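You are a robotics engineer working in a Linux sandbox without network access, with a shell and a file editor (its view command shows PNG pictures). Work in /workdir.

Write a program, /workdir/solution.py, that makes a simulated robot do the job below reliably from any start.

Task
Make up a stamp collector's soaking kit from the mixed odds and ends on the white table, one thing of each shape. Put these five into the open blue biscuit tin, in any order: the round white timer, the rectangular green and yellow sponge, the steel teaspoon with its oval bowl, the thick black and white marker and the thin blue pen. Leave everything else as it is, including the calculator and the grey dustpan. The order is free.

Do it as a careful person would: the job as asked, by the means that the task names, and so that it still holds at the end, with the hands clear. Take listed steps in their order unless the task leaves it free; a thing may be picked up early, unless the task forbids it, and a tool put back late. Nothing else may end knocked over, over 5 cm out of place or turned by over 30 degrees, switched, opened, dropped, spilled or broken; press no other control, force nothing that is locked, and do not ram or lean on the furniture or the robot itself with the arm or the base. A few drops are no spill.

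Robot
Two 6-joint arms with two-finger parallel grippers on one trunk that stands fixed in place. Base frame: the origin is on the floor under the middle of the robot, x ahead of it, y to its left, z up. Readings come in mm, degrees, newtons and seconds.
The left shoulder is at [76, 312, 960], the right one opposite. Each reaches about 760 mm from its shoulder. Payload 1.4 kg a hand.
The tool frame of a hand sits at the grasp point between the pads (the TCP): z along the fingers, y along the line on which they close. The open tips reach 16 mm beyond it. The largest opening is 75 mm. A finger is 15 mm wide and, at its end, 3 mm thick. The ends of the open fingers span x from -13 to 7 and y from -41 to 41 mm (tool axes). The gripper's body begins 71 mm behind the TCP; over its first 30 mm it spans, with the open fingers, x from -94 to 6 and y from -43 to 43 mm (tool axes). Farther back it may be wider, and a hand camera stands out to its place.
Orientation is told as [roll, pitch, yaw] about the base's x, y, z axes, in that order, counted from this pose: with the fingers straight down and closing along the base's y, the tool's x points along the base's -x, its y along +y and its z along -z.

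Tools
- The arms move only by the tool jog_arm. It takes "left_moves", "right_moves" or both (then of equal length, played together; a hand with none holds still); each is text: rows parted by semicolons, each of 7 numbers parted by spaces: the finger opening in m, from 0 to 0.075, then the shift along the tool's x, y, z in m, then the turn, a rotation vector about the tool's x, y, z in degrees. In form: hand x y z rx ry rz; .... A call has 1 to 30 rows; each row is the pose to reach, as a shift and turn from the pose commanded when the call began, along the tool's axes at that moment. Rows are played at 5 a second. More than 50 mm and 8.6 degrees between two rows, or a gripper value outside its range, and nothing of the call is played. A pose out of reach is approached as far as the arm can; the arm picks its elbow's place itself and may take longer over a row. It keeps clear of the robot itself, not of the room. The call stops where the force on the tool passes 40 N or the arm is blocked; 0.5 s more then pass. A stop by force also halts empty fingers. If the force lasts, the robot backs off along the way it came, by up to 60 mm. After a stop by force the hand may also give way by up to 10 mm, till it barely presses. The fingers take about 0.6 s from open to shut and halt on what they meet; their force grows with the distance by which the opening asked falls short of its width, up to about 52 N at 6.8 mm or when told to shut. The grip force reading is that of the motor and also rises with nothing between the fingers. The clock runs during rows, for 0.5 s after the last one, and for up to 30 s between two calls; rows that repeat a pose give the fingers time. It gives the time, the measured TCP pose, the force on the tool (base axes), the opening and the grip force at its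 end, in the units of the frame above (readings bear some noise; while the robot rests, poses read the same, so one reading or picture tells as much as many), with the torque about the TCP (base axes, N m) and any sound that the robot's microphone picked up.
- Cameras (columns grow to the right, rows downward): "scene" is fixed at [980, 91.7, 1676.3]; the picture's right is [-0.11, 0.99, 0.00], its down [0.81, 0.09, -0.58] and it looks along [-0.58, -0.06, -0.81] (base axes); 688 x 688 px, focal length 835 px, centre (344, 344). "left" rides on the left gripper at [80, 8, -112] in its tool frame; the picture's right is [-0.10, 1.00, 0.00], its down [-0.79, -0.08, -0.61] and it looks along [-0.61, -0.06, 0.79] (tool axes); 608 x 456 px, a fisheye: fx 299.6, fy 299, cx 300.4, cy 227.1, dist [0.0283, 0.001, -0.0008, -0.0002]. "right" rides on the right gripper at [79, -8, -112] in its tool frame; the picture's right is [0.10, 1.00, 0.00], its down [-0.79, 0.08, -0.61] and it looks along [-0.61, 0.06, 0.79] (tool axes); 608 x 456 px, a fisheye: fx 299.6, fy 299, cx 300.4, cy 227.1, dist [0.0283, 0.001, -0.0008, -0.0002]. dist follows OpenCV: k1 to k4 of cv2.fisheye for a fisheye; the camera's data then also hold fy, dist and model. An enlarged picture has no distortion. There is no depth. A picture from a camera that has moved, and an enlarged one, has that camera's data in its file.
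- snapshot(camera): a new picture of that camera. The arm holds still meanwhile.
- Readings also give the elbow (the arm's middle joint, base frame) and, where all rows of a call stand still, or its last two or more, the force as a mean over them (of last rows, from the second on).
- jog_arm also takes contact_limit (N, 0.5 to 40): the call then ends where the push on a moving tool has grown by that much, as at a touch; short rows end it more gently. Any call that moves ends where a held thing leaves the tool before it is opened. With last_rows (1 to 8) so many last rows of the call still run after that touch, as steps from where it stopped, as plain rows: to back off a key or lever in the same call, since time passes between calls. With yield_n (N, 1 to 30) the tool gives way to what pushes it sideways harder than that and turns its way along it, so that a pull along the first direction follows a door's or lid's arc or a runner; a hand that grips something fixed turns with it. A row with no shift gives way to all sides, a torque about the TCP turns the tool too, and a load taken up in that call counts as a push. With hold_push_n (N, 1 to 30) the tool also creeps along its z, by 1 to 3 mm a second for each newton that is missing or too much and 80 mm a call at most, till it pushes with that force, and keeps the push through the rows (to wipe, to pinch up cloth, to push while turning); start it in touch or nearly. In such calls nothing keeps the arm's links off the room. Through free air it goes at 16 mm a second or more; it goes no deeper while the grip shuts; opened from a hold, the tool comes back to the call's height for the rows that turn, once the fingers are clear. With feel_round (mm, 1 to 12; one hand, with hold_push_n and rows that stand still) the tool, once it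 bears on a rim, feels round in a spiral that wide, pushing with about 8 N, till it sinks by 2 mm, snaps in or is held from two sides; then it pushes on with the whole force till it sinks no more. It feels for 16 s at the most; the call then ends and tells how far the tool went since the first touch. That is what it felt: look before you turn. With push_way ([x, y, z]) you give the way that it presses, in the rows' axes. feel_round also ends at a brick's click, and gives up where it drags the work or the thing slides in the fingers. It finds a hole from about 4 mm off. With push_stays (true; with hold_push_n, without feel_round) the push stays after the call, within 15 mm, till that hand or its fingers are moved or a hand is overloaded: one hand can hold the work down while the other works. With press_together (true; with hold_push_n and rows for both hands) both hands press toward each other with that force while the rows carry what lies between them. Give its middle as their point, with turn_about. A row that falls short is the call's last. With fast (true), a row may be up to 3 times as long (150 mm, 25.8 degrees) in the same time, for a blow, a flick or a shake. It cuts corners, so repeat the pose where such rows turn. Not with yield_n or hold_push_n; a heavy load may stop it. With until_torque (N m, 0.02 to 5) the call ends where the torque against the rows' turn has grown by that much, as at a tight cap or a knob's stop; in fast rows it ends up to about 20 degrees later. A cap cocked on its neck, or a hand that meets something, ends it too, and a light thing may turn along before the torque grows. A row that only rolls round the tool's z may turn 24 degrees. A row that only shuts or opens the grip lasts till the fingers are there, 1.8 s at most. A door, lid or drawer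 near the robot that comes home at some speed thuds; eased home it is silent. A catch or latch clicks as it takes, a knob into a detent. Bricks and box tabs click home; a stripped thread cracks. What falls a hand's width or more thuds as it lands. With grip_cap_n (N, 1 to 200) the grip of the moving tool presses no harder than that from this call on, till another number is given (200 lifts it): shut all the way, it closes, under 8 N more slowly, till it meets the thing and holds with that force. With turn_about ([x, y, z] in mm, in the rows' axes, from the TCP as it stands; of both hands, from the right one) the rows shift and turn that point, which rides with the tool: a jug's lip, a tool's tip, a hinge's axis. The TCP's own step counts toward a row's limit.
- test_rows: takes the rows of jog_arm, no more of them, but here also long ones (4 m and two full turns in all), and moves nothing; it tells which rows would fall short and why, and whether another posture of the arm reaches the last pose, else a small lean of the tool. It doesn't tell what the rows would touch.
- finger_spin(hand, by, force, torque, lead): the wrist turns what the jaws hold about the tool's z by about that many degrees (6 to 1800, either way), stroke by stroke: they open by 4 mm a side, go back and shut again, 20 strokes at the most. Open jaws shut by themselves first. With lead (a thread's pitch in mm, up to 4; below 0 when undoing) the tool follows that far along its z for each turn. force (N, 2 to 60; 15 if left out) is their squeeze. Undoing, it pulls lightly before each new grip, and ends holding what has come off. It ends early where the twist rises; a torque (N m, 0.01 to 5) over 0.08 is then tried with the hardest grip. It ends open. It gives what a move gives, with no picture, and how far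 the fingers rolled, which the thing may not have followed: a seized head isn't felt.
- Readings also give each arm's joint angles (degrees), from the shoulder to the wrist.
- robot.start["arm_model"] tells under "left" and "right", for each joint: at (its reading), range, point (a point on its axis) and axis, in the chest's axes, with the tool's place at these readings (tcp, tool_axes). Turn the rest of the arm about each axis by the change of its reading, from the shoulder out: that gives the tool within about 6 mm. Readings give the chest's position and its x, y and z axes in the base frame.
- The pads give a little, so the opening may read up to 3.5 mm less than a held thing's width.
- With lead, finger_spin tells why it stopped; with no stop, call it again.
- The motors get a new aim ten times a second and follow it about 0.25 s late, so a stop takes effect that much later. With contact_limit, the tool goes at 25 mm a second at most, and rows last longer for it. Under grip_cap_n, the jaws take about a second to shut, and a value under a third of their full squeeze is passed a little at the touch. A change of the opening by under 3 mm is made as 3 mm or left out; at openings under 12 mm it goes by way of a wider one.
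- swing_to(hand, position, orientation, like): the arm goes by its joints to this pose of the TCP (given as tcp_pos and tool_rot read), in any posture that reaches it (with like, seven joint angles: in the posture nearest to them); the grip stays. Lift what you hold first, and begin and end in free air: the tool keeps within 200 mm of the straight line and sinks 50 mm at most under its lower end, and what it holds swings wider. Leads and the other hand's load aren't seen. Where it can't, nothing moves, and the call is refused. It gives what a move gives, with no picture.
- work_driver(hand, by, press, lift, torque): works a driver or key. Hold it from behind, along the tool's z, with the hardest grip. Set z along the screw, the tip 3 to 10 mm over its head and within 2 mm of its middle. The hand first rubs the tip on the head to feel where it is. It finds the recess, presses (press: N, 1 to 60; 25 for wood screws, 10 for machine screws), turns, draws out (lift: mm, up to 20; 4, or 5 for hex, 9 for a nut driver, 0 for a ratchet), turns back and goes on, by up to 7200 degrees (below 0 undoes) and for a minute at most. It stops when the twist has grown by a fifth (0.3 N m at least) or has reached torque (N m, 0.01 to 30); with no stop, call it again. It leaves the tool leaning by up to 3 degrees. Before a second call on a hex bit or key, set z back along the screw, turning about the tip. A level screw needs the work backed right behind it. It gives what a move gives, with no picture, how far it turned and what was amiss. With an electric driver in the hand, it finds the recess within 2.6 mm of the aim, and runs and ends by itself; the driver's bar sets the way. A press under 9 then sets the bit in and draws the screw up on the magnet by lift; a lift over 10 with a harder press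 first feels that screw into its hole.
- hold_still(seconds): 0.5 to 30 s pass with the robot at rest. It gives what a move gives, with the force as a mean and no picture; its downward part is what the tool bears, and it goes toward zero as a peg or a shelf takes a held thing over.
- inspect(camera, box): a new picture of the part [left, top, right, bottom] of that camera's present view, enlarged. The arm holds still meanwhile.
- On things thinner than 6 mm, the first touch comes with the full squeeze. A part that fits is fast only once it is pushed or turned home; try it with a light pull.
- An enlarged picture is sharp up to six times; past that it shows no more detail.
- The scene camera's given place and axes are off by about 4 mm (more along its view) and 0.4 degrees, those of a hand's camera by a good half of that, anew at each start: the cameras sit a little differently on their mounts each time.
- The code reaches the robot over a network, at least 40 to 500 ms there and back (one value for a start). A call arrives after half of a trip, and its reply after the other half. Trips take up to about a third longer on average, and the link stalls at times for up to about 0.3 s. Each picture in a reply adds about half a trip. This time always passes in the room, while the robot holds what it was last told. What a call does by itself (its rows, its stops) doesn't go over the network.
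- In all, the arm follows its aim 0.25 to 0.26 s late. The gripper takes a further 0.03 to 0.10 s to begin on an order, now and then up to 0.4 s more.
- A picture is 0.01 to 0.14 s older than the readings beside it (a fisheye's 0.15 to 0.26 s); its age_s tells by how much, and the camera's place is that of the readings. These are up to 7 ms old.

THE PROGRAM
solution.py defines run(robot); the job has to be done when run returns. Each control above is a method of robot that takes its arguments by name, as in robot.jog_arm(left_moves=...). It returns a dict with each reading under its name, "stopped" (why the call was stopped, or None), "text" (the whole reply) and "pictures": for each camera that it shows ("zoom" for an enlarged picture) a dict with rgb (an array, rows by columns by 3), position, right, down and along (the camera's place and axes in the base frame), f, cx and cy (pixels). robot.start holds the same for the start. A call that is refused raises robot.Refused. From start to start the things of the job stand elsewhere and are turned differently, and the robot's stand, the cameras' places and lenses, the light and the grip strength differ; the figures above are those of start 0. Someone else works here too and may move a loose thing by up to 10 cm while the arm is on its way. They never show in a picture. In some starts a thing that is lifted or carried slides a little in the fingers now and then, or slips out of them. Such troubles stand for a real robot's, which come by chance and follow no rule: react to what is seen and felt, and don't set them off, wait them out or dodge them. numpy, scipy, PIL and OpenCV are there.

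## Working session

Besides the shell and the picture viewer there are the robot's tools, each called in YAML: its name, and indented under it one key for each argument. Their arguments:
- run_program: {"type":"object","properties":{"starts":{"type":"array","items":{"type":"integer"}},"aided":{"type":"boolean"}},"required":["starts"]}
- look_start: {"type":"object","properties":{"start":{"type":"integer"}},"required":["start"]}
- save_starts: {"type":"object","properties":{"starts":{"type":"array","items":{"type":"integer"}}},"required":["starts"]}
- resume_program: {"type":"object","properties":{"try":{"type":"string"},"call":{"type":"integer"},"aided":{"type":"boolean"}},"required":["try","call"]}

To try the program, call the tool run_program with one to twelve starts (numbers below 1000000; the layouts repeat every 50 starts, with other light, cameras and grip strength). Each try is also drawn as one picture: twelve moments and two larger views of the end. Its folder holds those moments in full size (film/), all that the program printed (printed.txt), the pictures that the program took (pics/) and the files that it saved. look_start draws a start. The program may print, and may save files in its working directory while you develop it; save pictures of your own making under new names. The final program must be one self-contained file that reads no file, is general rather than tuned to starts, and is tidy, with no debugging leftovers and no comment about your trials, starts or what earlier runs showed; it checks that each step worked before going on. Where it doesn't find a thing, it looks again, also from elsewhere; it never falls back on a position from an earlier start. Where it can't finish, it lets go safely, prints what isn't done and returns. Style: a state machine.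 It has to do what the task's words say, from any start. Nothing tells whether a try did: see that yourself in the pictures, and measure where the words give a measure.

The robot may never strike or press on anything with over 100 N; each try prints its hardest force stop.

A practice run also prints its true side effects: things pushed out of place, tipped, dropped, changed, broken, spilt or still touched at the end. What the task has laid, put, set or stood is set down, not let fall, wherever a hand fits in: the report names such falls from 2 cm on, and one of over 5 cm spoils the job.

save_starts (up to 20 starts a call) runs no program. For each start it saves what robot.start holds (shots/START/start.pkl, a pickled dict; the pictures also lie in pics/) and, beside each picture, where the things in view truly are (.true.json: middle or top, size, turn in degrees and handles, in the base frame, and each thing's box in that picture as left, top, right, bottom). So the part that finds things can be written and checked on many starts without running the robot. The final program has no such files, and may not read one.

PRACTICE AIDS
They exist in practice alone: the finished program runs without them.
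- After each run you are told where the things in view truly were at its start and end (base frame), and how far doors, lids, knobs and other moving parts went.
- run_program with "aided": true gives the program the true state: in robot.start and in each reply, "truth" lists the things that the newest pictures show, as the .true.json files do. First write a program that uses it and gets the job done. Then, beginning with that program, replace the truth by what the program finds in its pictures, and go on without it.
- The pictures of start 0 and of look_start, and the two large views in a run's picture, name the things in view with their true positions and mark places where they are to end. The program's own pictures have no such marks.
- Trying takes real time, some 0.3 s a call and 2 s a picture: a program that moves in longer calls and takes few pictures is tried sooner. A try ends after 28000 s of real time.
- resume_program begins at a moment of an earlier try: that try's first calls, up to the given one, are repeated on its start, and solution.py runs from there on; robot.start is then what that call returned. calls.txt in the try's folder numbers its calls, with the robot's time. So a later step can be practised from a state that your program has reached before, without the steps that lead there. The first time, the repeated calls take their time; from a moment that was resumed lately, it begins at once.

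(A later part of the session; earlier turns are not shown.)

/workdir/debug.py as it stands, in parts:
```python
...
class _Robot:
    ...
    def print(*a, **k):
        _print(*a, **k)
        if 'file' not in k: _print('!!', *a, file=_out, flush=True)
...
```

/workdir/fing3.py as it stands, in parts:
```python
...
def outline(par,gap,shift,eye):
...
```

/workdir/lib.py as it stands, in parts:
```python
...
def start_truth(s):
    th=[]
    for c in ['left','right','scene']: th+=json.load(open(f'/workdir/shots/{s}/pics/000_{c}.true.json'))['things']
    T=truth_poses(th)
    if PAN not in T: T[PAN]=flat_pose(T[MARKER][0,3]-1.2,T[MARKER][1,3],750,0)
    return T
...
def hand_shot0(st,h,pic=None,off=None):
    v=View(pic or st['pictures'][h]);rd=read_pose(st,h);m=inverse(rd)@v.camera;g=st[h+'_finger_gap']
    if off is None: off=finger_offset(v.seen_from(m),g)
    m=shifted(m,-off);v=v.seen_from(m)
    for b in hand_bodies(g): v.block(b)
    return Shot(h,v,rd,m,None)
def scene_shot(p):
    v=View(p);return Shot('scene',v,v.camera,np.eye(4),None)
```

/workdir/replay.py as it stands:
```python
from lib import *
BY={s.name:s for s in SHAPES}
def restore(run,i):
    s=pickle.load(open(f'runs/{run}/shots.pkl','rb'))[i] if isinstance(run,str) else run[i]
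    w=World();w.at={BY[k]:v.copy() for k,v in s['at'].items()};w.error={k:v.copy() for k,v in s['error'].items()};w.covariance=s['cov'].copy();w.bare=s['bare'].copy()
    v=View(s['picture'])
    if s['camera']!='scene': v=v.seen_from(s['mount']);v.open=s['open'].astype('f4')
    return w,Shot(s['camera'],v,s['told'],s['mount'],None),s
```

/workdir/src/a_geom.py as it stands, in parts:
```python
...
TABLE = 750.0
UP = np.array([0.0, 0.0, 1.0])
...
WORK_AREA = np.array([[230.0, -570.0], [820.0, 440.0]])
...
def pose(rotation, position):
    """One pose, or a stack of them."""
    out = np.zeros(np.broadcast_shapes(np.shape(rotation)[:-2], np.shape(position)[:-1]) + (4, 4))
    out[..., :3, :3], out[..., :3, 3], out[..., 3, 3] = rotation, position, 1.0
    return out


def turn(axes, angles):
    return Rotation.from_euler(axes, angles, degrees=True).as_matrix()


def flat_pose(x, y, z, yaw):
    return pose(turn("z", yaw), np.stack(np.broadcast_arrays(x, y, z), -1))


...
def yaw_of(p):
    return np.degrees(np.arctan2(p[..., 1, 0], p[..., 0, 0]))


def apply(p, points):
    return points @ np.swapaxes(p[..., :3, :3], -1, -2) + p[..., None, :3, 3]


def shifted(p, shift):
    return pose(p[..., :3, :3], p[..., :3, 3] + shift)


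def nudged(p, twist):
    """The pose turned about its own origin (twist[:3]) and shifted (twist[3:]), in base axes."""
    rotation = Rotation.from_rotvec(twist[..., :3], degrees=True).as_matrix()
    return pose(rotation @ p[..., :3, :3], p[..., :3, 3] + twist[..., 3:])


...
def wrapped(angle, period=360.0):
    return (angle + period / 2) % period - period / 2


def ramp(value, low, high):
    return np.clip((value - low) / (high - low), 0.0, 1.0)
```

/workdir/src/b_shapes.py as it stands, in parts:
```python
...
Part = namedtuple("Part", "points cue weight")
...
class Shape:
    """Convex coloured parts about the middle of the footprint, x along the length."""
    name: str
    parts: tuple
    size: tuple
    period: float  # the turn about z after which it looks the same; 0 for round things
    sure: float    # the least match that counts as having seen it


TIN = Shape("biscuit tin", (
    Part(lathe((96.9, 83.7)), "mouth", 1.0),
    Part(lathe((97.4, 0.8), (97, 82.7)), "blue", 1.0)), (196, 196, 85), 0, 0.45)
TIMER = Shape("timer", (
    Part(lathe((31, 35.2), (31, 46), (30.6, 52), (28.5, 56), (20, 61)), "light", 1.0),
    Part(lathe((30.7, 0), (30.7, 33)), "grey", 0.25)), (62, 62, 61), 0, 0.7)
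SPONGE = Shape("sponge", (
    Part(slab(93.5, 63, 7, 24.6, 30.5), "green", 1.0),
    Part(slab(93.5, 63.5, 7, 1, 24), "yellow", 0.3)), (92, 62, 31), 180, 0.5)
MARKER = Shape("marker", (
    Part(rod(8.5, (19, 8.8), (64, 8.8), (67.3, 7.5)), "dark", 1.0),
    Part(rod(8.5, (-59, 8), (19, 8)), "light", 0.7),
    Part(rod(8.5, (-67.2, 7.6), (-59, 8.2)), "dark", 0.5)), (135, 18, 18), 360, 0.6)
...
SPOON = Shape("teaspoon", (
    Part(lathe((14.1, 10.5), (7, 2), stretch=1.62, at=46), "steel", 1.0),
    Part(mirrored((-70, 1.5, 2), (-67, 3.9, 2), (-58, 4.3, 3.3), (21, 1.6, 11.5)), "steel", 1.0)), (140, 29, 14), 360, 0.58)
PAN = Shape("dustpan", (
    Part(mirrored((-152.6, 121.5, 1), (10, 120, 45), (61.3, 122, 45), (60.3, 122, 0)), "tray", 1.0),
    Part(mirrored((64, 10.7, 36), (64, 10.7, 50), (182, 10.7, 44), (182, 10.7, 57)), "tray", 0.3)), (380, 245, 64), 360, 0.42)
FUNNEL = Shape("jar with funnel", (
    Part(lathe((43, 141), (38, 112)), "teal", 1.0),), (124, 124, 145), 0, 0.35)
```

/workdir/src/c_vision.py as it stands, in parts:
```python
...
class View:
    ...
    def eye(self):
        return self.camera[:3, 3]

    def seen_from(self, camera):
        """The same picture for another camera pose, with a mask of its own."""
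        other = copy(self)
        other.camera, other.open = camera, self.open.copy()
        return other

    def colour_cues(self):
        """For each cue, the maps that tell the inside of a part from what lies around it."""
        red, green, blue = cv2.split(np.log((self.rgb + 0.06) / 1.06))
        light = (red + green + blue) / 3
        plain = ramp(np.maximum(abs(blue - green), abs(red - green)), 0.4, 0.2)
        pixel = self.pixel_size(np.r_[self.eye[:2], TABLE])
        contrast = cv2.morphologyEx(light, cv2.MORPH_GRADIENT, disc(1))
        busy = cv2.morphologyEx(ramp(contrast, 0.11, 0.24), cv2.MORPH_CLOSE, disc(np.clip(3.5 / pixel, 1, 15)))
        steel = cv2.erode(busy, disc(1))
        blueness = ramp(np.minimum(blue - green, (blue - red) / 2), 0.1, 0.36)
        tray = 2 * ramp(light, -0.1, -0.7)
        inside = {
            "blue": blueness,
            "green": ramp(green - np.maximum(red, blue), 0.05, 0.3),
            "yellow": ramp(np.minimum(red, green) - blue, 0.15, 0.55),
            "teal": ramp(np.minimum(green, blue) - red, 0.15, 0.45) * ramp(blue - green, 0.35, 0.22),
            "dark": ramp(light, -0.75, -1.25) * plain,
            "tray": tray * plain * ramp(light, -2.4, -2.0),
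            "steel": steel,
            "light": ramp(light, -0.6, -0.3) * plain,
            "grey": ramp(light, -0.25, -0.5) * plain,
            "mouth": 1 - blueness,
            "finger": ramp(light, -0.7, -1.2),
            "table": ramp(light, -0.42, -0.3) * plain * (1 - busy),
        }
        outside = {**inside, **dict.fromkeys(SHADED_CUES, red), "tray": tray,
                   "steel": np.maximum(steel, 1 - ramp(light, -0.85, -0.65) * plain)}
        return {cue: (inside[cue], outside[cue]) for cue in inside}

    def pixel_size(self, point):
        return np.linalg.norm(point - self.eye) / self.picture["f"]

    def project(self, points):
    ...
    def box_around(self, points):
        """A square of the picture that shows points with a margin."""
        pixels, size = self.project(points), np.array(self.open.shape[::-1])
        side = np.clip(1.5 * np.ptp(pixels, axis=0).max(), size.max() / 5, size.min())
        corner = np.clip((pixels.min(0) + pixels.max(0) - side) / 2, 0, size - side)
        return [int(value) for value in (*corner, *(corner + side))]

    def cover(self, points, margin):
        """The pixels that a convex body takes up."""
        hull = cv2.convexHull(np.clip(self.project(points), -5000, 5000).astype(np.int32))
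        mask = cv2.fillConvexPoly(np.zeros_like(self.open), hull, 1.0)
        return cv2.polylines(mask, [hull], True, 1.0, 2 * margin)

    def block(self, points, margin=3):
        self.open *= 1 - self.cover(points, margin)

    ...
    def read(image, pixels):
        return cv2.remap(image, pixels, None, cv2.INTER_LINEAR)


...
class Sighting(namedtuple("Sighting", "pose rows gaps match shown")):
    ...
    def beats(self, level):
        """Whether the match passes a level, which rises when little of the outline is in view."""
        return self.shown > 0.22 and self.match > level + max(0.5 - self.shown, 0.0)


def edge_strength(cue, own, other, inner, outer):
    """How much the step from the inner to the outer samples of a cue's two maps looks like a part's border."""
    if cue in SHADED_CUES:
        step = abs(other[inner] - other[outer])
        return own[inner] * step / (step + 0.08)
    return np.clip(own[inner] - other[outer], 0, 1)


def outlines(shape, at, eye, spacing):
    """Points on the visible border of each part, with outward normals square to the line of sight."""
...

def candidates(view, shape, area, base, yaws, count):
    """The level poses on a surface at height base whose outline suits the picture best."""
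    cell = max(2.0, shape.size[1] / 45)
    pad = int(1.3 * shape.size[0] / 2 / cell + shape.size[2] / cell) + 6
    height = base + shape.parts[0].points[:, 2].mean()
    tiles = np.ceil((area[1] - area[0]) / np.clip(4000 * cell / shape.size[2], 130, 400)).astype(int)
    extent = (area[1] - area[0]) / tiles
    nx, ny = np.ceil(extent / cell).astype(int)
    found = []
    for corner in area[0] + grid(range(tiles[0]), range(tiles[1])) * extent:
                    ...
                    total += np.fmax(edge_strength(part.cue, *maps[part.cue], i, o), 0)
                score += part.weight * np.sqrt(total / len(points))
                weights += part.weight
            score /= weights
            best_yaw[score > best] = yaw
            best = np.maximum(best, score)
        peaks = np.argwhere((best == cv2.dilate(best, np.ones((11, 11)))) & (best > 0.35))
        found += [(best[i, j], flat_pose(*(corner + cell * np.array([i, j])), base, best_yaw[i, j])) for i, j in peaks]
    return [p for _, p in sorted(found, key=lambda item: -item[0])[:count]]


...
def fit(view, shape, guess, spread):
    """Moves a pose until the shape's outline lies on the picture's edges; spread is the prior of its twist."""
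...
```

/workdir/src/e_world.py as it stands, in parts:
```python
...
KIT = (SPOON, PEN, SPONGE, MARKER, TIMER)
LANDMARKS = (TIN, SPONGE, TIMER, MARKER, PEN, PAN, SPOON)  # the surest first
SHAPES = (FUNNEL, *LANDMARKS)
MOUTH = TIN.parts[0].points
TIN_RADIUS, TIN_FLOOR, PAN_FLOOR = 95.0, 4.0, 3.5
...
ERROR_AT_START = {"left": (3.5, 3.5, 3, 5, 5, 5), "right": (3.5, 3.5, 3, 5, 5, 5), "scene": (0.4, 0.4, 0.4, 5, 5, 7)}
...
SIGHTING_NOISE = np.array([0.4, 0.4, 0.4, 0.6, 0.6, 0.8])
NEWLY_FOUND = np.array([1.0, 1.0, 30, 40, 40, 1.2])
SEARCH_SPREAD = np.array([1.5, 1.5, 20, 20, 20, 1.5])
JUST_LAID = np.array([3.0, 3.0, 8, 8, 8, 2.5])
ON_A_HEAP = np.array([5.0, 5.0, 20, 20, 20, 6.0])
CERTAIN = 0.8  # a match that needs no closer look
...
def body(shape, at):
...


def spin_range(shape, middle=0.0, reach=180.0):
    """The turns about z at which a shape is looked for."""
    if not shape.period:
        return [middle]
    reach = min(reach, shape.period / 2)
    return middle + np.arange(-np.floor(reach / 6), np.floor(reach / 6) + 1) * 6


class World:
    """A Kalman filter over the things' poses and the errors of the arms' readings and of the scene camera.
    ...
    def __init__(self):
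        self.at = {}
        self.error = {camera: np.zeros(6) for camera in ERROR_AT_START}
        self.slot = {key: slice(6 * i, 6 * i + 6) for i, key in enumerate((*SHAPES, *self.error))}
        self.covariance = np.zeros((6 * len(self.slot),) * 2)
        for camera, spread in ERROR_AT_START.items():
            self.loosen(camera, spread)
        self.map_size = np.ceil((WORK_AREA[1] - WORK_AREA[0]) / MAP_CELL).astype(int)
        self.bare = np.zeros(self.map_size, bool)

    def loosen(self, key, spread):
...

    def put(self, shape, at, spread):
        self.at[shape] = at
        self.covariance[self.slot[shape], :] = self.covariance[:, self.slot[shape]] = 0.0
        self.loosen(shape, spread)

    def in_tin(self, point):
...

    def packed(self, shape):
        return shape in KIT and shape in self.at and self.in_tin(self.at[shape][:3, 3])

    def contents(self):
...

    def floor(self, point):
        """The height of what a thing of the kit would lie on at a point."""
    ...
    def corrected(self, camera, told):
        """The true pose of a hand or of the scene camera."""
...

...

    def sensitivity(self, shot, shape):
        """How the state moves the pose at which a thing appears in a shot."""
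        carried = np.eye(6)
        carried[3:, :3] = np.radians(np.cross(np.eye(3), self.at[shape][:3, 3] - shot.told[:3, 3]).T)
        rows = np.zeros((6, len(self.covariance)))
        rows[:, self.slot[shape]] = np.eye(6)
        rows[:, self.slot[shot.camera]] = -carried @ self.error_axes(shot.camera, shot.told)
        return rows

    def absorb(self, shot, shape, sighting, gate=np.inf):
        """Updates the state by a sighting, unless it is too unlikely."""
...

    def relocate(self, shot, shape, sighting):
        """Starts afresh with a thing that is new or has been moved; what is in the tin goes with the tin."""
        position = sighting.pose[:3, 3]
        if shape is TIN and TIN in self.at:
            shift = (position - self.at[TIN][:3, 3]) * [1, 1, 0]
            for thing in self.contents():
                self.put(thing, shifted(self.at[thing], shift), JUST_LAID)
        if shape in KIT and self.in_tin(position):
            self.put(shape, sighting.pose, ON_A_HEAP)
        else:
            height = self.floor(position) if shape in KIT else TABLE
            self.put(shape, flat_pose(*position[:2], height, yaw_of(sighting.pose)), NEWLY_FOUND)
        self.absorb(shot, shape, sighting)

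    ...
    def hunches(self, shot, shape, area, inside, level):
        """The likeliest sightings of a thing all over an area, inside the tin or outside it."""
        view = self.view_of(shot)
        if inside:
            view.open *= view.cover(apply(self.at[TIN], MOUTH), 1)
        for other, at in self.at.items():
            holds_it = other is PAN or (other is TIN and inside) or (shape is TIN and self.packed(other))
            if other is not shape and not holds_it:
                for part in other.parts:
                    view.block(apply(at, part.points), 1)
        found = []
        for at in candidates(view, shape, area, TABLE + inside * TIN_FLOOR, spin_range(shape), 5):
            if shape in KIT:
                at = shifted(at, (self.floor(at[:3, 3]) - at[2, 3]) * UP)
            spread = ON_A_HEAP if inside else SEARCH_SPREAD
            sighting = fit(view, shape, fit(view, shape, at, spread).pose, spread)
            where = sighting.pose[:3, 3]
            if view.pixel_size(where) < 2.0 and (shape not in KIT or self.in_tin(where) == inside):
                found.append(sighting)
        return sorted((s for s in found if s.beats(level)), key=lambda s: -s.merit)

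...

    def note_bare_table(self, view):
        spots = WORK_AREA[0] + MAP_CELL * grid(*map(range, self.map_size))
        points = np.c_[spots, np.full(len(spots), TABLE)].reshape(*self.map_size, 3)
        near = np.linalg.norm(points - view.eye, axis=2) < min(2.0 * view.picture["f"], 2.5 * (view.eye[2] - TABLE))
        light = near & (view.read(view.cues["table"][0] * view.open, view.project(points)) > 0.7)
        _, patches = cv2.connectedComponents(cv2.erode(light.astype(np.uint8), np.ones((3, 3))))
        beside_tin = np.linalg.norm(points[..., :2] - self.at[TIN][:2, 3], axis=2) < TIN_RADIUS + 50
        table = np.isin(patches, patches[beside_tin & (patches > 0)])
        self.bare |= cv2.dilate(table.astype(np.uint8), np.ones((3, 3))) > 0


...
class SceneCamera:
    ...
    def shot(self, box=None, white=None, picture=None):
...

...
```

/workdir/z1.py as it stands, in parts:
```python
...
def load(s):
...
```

View /workdir/pics/m.png

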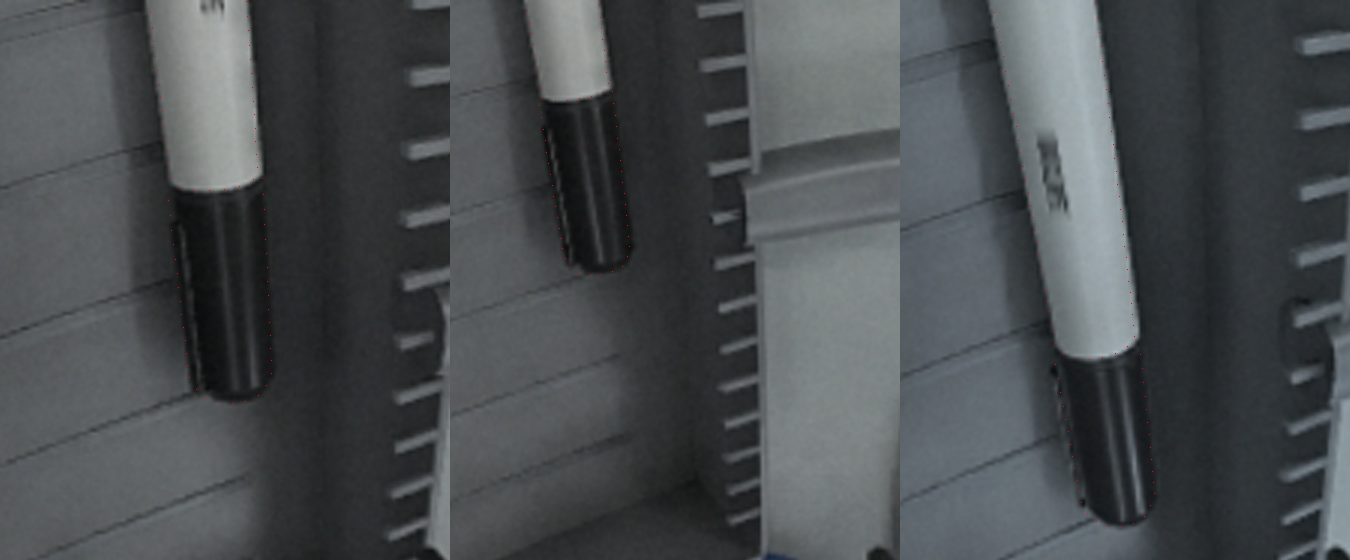

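```bash
cd /workdir && cat test_false.py; echo ------; cat test_world.py | head -40; cp -r src src_v2
```

```text
from lib import *
# true and false matches with the true thing masked out
R={}
for s in map(int,sys.argv[1:]):
    st=pickle.load(open(f'shots/{s}/start.pkl','rb'));T=start_truth(s);w=World()
    shots=[scene_shot(st['pictures']['scene']),hand_shot0(st,'right'),hand_shot0(st,'left')]
    for sh in shots: w.observe(sh,[x for x in SHAPES[:-1] if x not in w.at])
    for sh in shots:
        for x in KIT:
            v=w.view_of(sh)
            for o,at in w.at.items():
                if o is not x and o is not PAN:
                    for part in o.parts: v.block(apply(at,part.points),1)
            ss=[]
            for g in candidates(v,x,WORK_AREA,TABLE,spin_range(x),6):
                g=shifted(g,(w.floor(g[:3,3])-TABLE)*UP);ss.append(fit(v,x,fit(v,x,g,SEARCH_SPREAD).pose,SEARCH_SPREAD))
            for q in ss:
                d=np.linalg.norm(q.pose[:2,3]-T[x][:2,3]);ok=d<14 and (not x.period or abs(wrapped(yaw_of(q.pose)-yaw_of(T[x]),x.period))<10)
                R.setdefault(x.name,[]).append((s,sh.camera,'T' if ok else 'N' if d<70 else 'F',q.match,q.shown,v.pixel_size(q.pose[:3,3]),q.pose[:2,3]))
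pickle.dump(R,open(f'/tmp/false{sys.argv[1]}.pkl','wb'))
------
from lib import *
ims=[]
for s in map(int,sys.argv[1:]):
    st=pickle.load(open(f'shots/{s}/start.pkl','rb'));T=start_truth(s);w=World();t0=time.time()
    a=w.observe(scene_shot(st['pictures']['scene']),SHAPES);o=f'{s:2d} '+''.join(x.name[0] if x in a else '-' for x in SHAPES)
    for h in('right','left'):
        a=w.observe(hand_shot0(st,h),[x for x in SHAPES if x not in w.at]);o+=' '+''.join(x.name[0] if x in a else '-' for x in SHAPES)
    o+=' err '+' '.join('%3.0f'%np.linalg.norm(w.at[x][:2,3]-T[x][:2,3]) if x in w.at and x in T else '  -' for x in SHAPES)
    print(o,w.error['right'],w.error['left'],'%.1fs'%(time.time()-t0),flush=True)
    im=np.dstack([w.bare*200]*3).astype('u1')
    for x,p in T.items():
        for u in (body(x,p)[:,:2]-WORK_AREA[0])/MAP_CELL: cv2.circle(im,(int(u[1]),int(u[0])),0,(255,0,0))
    cv2.putText(im,str(s),(2,12),0,.4,(0,255,0));cv2.imwrite(f'/tmp/bare{s:02d}.png',im[...,::-1])
```

```bash
cd /workdir && python3 - <<'E'
import re
def sub(f,a,b,n=1):
    s=open(f).read(); assert s.count(a)>=1,(f,a); assert n==0 or s.count(a)==n,(f,a,s.count(a)); open(f,'w').write(s.replace(a,b))
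f='src/b_shapes.py'
sub(f,'''    sure: float    # the least match that counts as having seen it

''','''    sure: float    # the least match that counts as having seen it

    def tipped(self, axis, angle, period, weights, sure):
        """The same thing lying another way up."""
        clouds = [part.points @ turn(axis, angle).T for part in self.parts]
        low, high = np.vstack(clouds).min(0), np.vstack(clouds).max(0)
        origin = np.r_[(low[:2] + high[:2]) / 2, low[2]]
        parts = tuple(Part(cloud - origin, part.cue, weight) for cloud, part, weight in zip(clouds, self.parts, weights))
        return Shape(self.name, parts, tuple(np.round(high - low).astype(int)), period, sure)

''')
sub(f,'''(124, 124, 145), 0, 0.35)
''','''(124, 124, 145), 0, 0.35)

SPONGE_ON_EDGE = SPONGE.tipped("x", 90, 360, (0.5, 1.0), 0.55)
SPONGE_UPSIDE_DOWN = SPONGE.tipped("x", 180, 180, (0.3, 1.0), 0.55)
TIMER_ON_SIDE = TIMER.tipped("y", 90, 360, (1.0, 0.6), 0.7)
OTHER_FORMS = {SPONGE: (SPONGE_ON_EDGE, SPONGE_UPSIDE_DOWN), TIMER: (TIMER_ON_SIDE,)}
''')
f='src/c_vision.py'
sub(f,'''"tray": tray,
''','''"dark": light, "tray": tray,
''')
sub(f,'''    return np.clip(own[inner] - other[outer], 0, 1)
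''','''    if cue == "dark":
        return own[inner] * ramp(other[outer] - other[inner], 0.05, 0.4)
    return np.clip(own[inner] - other[outer], 0, 1)
''')

f='src/e_world.py'
s=open(f).read()
a=s.index('    def relocate(');b=s.index('    def note_bare_table')
new='''    def relocate(self, shot, thing, form, sighting):
        """Starts afresh with a thing that is new or has been moved; what is in the tin goes with the tin."""
        position = sighting.pose[:3, 3]
        if thing is TIN and TIN in self.at:
            shift = (position - self.at[TIN][:3, 3]) * [1, 1, 0]
            for content in self.contents():
                self.put(content, shifted(self.at[content], shift), JUST_LAID)
        if thing in KIT and self.in_tin(position):
            self.put(thing, sighting.pose, ON_A_HEAP)
        else:
            height = self.floor(position) if thing in KIT else TABLE
            self.put(thing, flat_pose(*position[:2], height, yaw_of(sighting.pose)), NEWLY_FOUND)
        self.form[thing] = form
        self.absorb(shot, thing, sighting)

    # -- finding things in a shot

    def view_of(self, shot):
        return shot.view.seen_from(self.corrected(shot.camera, shot.told) @ shot.mount)

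    def guesses(self, shot, view, thing):
        """Likely apparent poses of a known thing, each with the spread that is left about it."""
        at, form, model = self.at[thing], self.form[thing], self.sensitivity(shot, thing)
        doubt = model @ self.covariance @ model.T + np.diag(SIGHTING_NOISE ** 2)
        ray = at[:3, 3] - view.eye
        level = np.c_[np.zeros((3, 2)), [0, 0, 1], np.eye(3, 2) * [[1], [1], [0]], np.r_[-ray[:2] / ray[2], 0]]
        level = level if form.period else level[:2]
        expected = level @ doubt @ level.T
        gain = np.linalg.solve(expected + 2 * np.eye(len(level)), level @ doubt).T
        spread = 2 * np.sqrt(np.diag(doubt))
        yield at, spread
        reach = 3 * np.sqrt(np.diag(expected)[:2, None].T) + 8
        for _, found in candidates(view, form, at[:2, 3] + [[-1], [1]] * reach, at[2, 3],
                                   spin_range(form, yaw_of(at), 1.5 * spread[2]))[:2]:
            offset = np.r_[found[:2, 3] - at[:2, 3], wrapped(yaw_of(found) - yaw_of(at))]
            yield nudged(at, gain @ offset[:len(level)]), spread

    def track(self, shot, thing, may_have_moved):
        """Looks for a thing near where it should be, and tells whether it is there."""
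        view, at, form = self.view_of(shot), self.at[thing], self.form[thing]
        distance = np.linalg.norm(at[:3, 3] - view.eye)
        if self.packed(thing):
            view.open *= view.cover(apply(self.at[TIN], MOUTH), 1)
        for other in {TIN, TIMER, SPONGE} & set(self.at) - {thing}:
            nested = TIN in (thing, other) and (self.packed(thing) or self.packed(other))
            if not nested and np.linalg.norm(self.at[other][:3, 3] - view.eye) < distance:
                view.block(body(self.form[other], self.at[other]), 2)
        border = np.vstack([outline.points for outline in outlines(form, at, view.eye, 6.0)])
        if view.read(view.open, view.project(border)[None]).mean() < 0.25 or view.pixel_size(at[:3, 3]) > 2.2:
            return False
        best = max((fit(view, form, *guess) for guess in self.guesses(shot, view, thing)), key=lambda s: s.merit)
        if best.beats(0.8 * form.sure) and self.absorb(shot, thing, best, gate=35.0):
            return True
        if not best.beats(max(form.sure, 0.65)):
            return False
        self.loosen(shot.camera, ERROR_AT_START[shot.camera])  # it may be the camera that has moved
        if may_have_moved:
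            self.relocate(shot, thing, form, best)
        return may_have_moved

    def hunches(self, shot, thing, forms, area, inside, margin):
        """The likeliest forms and sightings of a thing all over an area, inside the tin or outside it."""
        view = self.view_of(shot)
        if inside:
            view.open *= view.cover(apply(self.at[TIN], MOUTH), 1)
        for other, at in self.at.items():
            holds_it = other is PAN or (other is TIN and inside) or (thing is TIN and self.packed(other))
            if other is not thing and not holds_it:
                for part in self.form[other].parts:
                    view.block(apply(at, part.points), 1)
        found, spread = [], ON_A_HEAP if inside else SEARCH_SPREAD
        for form in forms:
            for _, at in candidates(view, form, area, TABLE + inside * TIN_FLOOR, spin_range(form))[:6]:
                if thing in KIT:
                    at = shifted(at, (self.floor(at[:3, 3]) - at[2, 3]) * UP)
                sighting = fit(view, form, fit(view, form, at, spread).pose, spread)
                where = sighting.pose[:3, 3]
                in_place = thing not in KIT or self.in_tin(where) == inside
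                if in_place and view.pixel_size(where) < 2.0 and sighting.beats(form.sure + margin):
                    found.append((form, sighting))
        return sorted(found, key=lambda item: -item[1].merit)

    def search(self, shot, thing, area, inside):
        """Looks for a thing inside or outside the tin, enlarging what is doubtful. Tells whether it was found."""
        margin = 0.15 * (self.packed(thing) and not inside)
        forms = (thing, *OTHER_FORMS.get(thing, ())) if thing in self.touched else (thing,)
        for form, sighting in self.hunches(shot, thing, forms, area, inside, margin - 0.17)[:3]:
            source = shot
            if thing in KIT and sighting.match < CERTAIN + margin:
                source = shot.take(self.view_of(shot).box_around(body(form, sighting.pose)), shot.view.white)
                closer = self.hunches(source, thing, (form,), square(sighting.pose, 25), inside, margin)
                sighting = closer[0][1] if closer else None
            if sighting and sighting.beats(form.sure + margin):
                self.relocate(source, thing, form, sighting)
                return True
        return False

    def observe(self, shot, on_table=(), in_tin=()):
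        """Updates the known things by a shot and searches it for the named ones. Gives those that it shows."""
        named = (*on_table, *in_tin)
        seen = {thing for thing in LANDMARKS if thing in self.at and self.track(shot, thing, thing in named)}
        for thing in SHAPES:
            searches = []
            if thing in on_table and (thing not in seen or self.packed(thing)):
                if thing in self.at and not self.packed(thing):
                    searches.append((square(self.at[thing], 110), False))
                searches.append((WORK_AREA, False))
            if thing in in_tin and thing not in seen and TIN in self.at:
                searches.append((square(self.at[TIN], TIN_RADIUS), True))
            if any(self.search(shot, thing, area, inside) for area, inside in searches):
                seen.add(thing)
        if len(seen) >= 2 and TIN in self.at:
            self.note_bare_table(self.view_of(shot))
        return seen

'''
s=s[:a]+new+s[b:]
s=s.replace('''def spin_range(''','''def square(at, reach):
    """The corners of an area around a pose."""
    return at[:2, 3] + [[-reach], [reach]]


def spin_range(''')
s=s.replace('''        self.at = {}
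''','''        self.at = {}
        self.form = {thing: thing for thing in SHAPES}  # the way up that each thing lies
        self.touched = set()                            # the things that may have tipped over or fallen
''')
s=s.replace('''    def put(self, shape, at, spread):
        self.at[shape] = at
        self.covariance[self.slot[shape], :] = self.covariance[:, self.slot[shape]] = 0.0
        self.loosen(shape, spread)
''','''    def put(self, thing, at, spread):
        self.at[thing] = at
        self.covariance[self.slot[thing], :] = self.covariance[:, self.slot[thing]] = 0.0
        self.loosen(thing, spread)
''')
s=s.replace('''    def packed(self, shape):
        return shape in KIT and shape in self.at and self.in_tin(self.at[shape][:3, 3])
''','''    def packed(self, thing):
        return thing in KIT and thing in self.at and self.in_tin(self.at[thing][:3, 3])
''')
a=s.index('    def sensitivity(');b=s.index('    def relocate(')
s=s[:a]+re.sub(r'\bshape\b','thing',s[a:b])+s[b:]
open(f,'w').write(s)
f='src/c_vision.py'
sub(f,'''def candidates(view, shape, area, base, yaws, count):
    """The level poses on a surface at height base whose outline suits the picture best."""''','''def candidates(view, shape, area, base, yaws):
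    """Scores and level poses, on a surface at height base, at which the outline suits the picture; the best first."""''')
sub(f,'''    return [p for _, p in sorted(found, key=lambda item: -item[0])[:count]]''','''    return sorted(found, key=lambda item: -item[0])''')
E
python3 - <<'E'
import os;os.chdir('/workdir')
def sub(f,a,b,n=1):
    s=open(f).read(); assert s.count(a)==n,(f,a,s.count(a)); open(f,'w').write(s.replace(a,b))
sub('src/c_vision.py','''    """Scores and level poses, on a surface at height base, at which the outline suits the picture; the best first."""''','''    """The level poses on a surface at height base whose outline suits the picture, the best first."""''')
sub('src/c_vision.py','''    return sorted(found, key=lambda item: -item[0])''','''    return [at for _, at in sorted(found, key=lambda item: -item[0])]''')
sub('src/e_world.py','''        for _, found in candidates(view, form, at[:2, 3] + [[-1], [1]] * reach, at[2, 3],
                                   spin_range''','''        for found in candidates(view, form, at[:2, 3] + [[-1], [1]] * reach, at[2, 3],
                                spin_range''')
sub('src/e_world.py','for _, at in candidates(','for at in candidates(')
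E
cat > /tmp/t.py <<'E'
import sys; sys.path.insert(0,'/workdir')
from replay import *
for run,i,p in (('010_start5',23,(677,165)),('010_start5',24,(677,165)),('010_start20',23,(706,181))):
    w,sh,s=restore(run,i)
    old=w.at.pop(MARKER,None)
    w.observe(sh)
    for area in [WORK_AREA]+([square(old,110)] if old is not None else []):
        print(run,i,'  hunch',[(h.pose[:3,3].round(),round(yaw_of(h.pose)),round(h.match,2),round(h.shown,2)) for f,h in w.hunches(sh,MARKER,(MARKER,),area,False,-.3)])
for i in (17,18,19,20,21,22,24,25,26,27,28):
    w,sh,s=restore('010_start9',i)
    old=w.at.pop(SPONGE,None)
    w.observe(sh);t0=time.time()
    print(i,s['camera'],[(f.size,h.pose[:3,3].round(),round(yaw_of(h.pose)),round(h.match,2),round(h.shown,2)) for f,h in w.hunches(sh,SPONGE,(SPONGE,*OTHER_FORMS[SPONGE]),WORK_AREA,False,-.17)][:3],'%.1fs'%(time.time()-t0))
E
python3 /tmp/t.py | sed 's/np.int64//g; s/array//g; s/np.float64//g; s/[()]//g'
```

```text
010_start5 23   hunch []
010_start5 23   hunch [[677., 170., 754.], -90, 0.97, 0.52]
010_start5 24   hunch [[679., 170., 753.], -89, 0.91, 0.48]
010_start20 23   hunch []
010_start20 23   hunch [[705., 181., 755.], -89, 0.94, 0.75, [705., 199., 755.], -90, 0.56, 0.61]
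17 left [94, 30, 64, [455., -43., 749.], -167, 0.94, 0.88, 94, 30, 64, [455., -43., 749.], -167, 0.94, 0.88, 94, 30, 64, [455., -38., 748.], -161, 0.9, 0.85] 3.7s
18 right [94, 30, 64, [459., -49., 751.], -164, 0.92, 0.91, 94, 30, 64, [458., -46., 751.], -161, 0.77, 0.93, 94, 30, 64, [455., -41., 751.], -153, 0.68, 0.95] 3.8s
19 right [94, 30, 64, [457., -45., 752.], -164, 0.97, 0.7, 94, 30, 64, [457., -45., 752.], -164, 0.97, 0.7, 94, 30, 64, [ 844., -328.,  753.], 49, 0.41, 0.91] 3.9s
20 scene [94, 30, 64, [455., -47., 750.], -165, 0.97, 1.0, 94, 30, 64, [455., -47., 750.], -165, 0.97, 1.0, 94, 30, 64, [455., -47., 750.], -165, 0.97, 1.0] 4.1s
21 right [94, 30, 64, [460., -48., 751.], -164, 0.96, 1.0, 94, 30, 64, [460., -48., 751.], -164, 0.95, 1.0, 94, 30, 64, [460., -48., 751.], -164, 0.95, 1.0] 4.1s
22 right [94, 30, 64, [460., -48., 751.], -164, 0.97, 0.7, 94, 30, 64, [460., -48., 751.], -164, 0.97, 0.7] 3.9s
24 left [94, 30, 64, [458., -47., 752.], -163, 1.0, 1.0, 94, 30, 64, [457., -46., 753.], -164, 0.99, 1.0, 94, 30, 64, [457., -46., 753.], -164, 0.99, 1.0] 4.2s
25 left [94, 30, 64, [458., -44., 751.], -165, 0.99, 0.79, 94, 30, 64, [458., -44., 751.], -165, 0.99, 0.79, 94, 30, 64, [458., -44., 751.], -165, 0.99, 0.79] 4.2s
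26 right [94, 30, 64, [458., -43., 751.], -164, 0.97, 1.0, 94, 30, 64, [458., -43., 751.], -164, 0.97, 1.0, 94, 30, 64, [458., -43., 751.], -164, 0.96, 1.0] 3.8s
27 left [94, 30, 64, [460., -46., 751.], -163, 0.97, 0.56, 94, 30, 64, [460., -46., 751.], -164, 0.97, 0.56, 94, 30, 64, [460., -46., 751.], -163, 0.97, 0.56] 3.7s
28 left [94, 30, 64, [460., -46., 751.], -163, 0.97, 0.55, 94, 30, 64, [460., -46., 751.], -164, 0.97, 0.55, 94, 30, 64, [460., -46., 751.], -163, 0.96, 0.55] 3.9s
```

```bash
cd /workdir && cat > test_false.py <<'E'
from lib import *
# best true match, and best false matches with the true thing masked out
for s in map(int,sys.argv[1:]):
    st=pickle.load(open(f'shots/{s}/start.pkl','rb'));T=start_truth(s);w=World()
    shots=[scene_shot(st['pictures']['scene']),hand_shot0(st,'right'),hand_shot0(st,'left')]
    w.search=lambda shot,thing,area,inside,w=w: next((w.relocate(shot,thing,f,g) or True for f,g in w.hunches(shot,thing,(thing,),area,inside,0)),False)
    for sh in shots: w.observe(sh,[x for x in SHAPES[:-1] if x not in w.at])
    o=f'{s:2d} '+' '.join('%s%.0f'%(x.name[:3],np.linalg.norm(w.at[x][:2,3]-T[x][:2,3])) if x in w.at else x.name[:3]+'--' for x in (TIN,PAN,*KIT[1:]))
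    w.at.setdefault(SPOON,T[SPOON])
    for sh in shots:
        for x in KIT[1:]:
            forms=(x,*OTHER_FORMS.get(x,()))
            hs=w.hunches(sh,x,forms,WORK_AREA,False,-.15)
            if hs and (hs[0][0] is not x or np.linalg.norm(hs[0][1].pose[:2,3]-T[x][:2,3])>16): o+=f' | TOP {sh.camera} {x.name} form{forms.index(hs[0][0])} {hs[0][1].match:.2f}/{hs[0][1].shown:.1f}'
            for f,g in hs:
                if np.linalg.norm(g.pose[:2,3]-T[x][:2,3])>60 and g.beats(f.sure-.1):
                    o+=f' | {sh.camera} {x.name} form{forms.index(f)} {g.match:.2f}/{g.shown:.1f} {g.pose[:2,3].round()}';break
    print(o,flush=True)
E
(OMP_NUM_THREADS=1 python3 test_false.py $(seq 0 14) > /tmp/f0.txt 2>&1 &  OMP_NUM_THREADS=1 python3 test_false.py $(seq 15 29) > /tmp/f1.txt 2>&1; wait); cat /tmp/f0.txt /tmp/f1.txt
```

```text
 0 bis2 dus3 pen1 spo3 mar2 tim2
 1 bis4 dus10 pen2 spo7 mar5 tim6 | TOP left timer form1 0.60/1.0
 2 bis3 dus6 pen2 spo3 mar3 tim3 | TOP left timer form1 0.58/1.0
 3 bis6 dus5 pen6 spo6 mar6 tim6 | TOP left sponge form0 0.45/0.6 | TOP left timer form1 0.55/1.0
 4 bis1 dus2 pen1 spo1 mar0 tim1 | TOP left sponge form1 0.40/0.9 | TOP left timer form1 0.55/1.0
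 5 bis6 dus7 pen5 spo6 mar6 tim6 | TOP right sponge form0 0.60/0.3 | TOP left timer form1 0.61/1.0 | left timer form1 0.61/1.0 [355. 388.]
 6 bis5 dus9 pen6 spo6 mar5 tim4 | right pen form0 0.45/0.5 [ 458. -254.] | TOP left marker form0 0.48/1.0
 7 bis7 dus6 pen7 spo7 mar7 tim7 | scene timer form1 0.65/1.0 [711.  61.] | TOP right sponge form0 0.99/0.2 | TOP left timer form1 0.67/1.0 | left timer form1 0.67/1.0 [364. 426.]
 8 bis5 dus7 pen5 spo7 mar6 tim6 | TOP left timer form1 0.61/1.0 | left timer form1 0.61/1.0 [316. 362.]
 9 bis4 dus4 pen5 spo7 mar5 tim5 | TOP left timer form1 0.57/1.0
10 bis2 dus3 pen4 spo2 mar1 tim1 | TOP right sponge form0 0.63/0.3 | TOP left timer form1 0.60/1.0 | left timer form1 0.60/1.0 [271. 381.]
11 bis4 dus5 pen3 spo4 mar3 tim3
12 bis4 dus3 pen4 spo4 mar4 tim3 | TOP left timer form1 0.55/1.0
13 bis7 dus17 pen6 spo9 mar7 tim8 | TOP left timer form1 0.58/1.0
14 bis5 dus9 pen4 spo3 mar4 tim4 | TOP left timer form1 0.60/1.0
15 bis2 dus12 pen2 spo3 mar2 tim2 | TOP left sponge form0 0.98/0.3 | TOP left timer form1 0.59/1.0
16 bis1 dus2 pen3 spo0 mar0 tim0 | scene timer form1 0.65/1.0 [ 320. -569.] | TOP left timer form1 0.58/1.0
17 bis1 dus2 pen1 spo1 mar1 tim2 | TOP left timer form1 0.57/1.0
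18 bis2 dus1 pen3 spo2 mar2 tim1 | right pen form0 0.57/0.4 [463. 239.]
19 bis1 dus3 pen1 spo0 mar1 tim1 | TOP left timer form1 0.59/1.0
20 bis8 dus8 pen8 spo7 mar7 tim7 | scene timer form1 0.61/1.0 [741. 202.] | TOP left timer form1 0.63/1.0 | left timer form1 0.63/1.0 [330. 411.]
21 bis4 dus5 pen3 spo4 mar4 tim5
22 bis4 dus4 pen4 spo4 mar2 tim3 | TOP left timer form1 0.61/1.0 | left timer form1 0.61/1.0 [318. 393.]
23 bis6 dus20 pen5 spo9 mar8 tim8
24 bis2 dus3 pen2 spo3 mar3 tim2
25 bis0 dus1 pen2 spo1 mar1 tim1
26 bis6 dus9 pen5 spo5 mar5 tim6 | scene timer form0 0.62/0.7 [784. -16.] | TOP right sponge form0 0.96/0.3 | TOP left timer form1 0.57/1.0
27 bis3 dus3 pen2 spo4 mar4 tim3 | TOP right sponge form0 0.64/0.3 | TOP left sponge form1 0.50/0.7 | TOP left timer form1 0.61/1.0 | left timer form1 0.61/1.0 [318. 398.]
28 bis5 dus5 pen5 spo5 mar5 tim4 | scene timer form1 0.63/1.0 [651.  91.] | TOP left sponge form0 0.43/0.6
29 bis5 dus5 pen6 spo5 mar5 tim4 | TOP right timer form1 0.82/0.7
```

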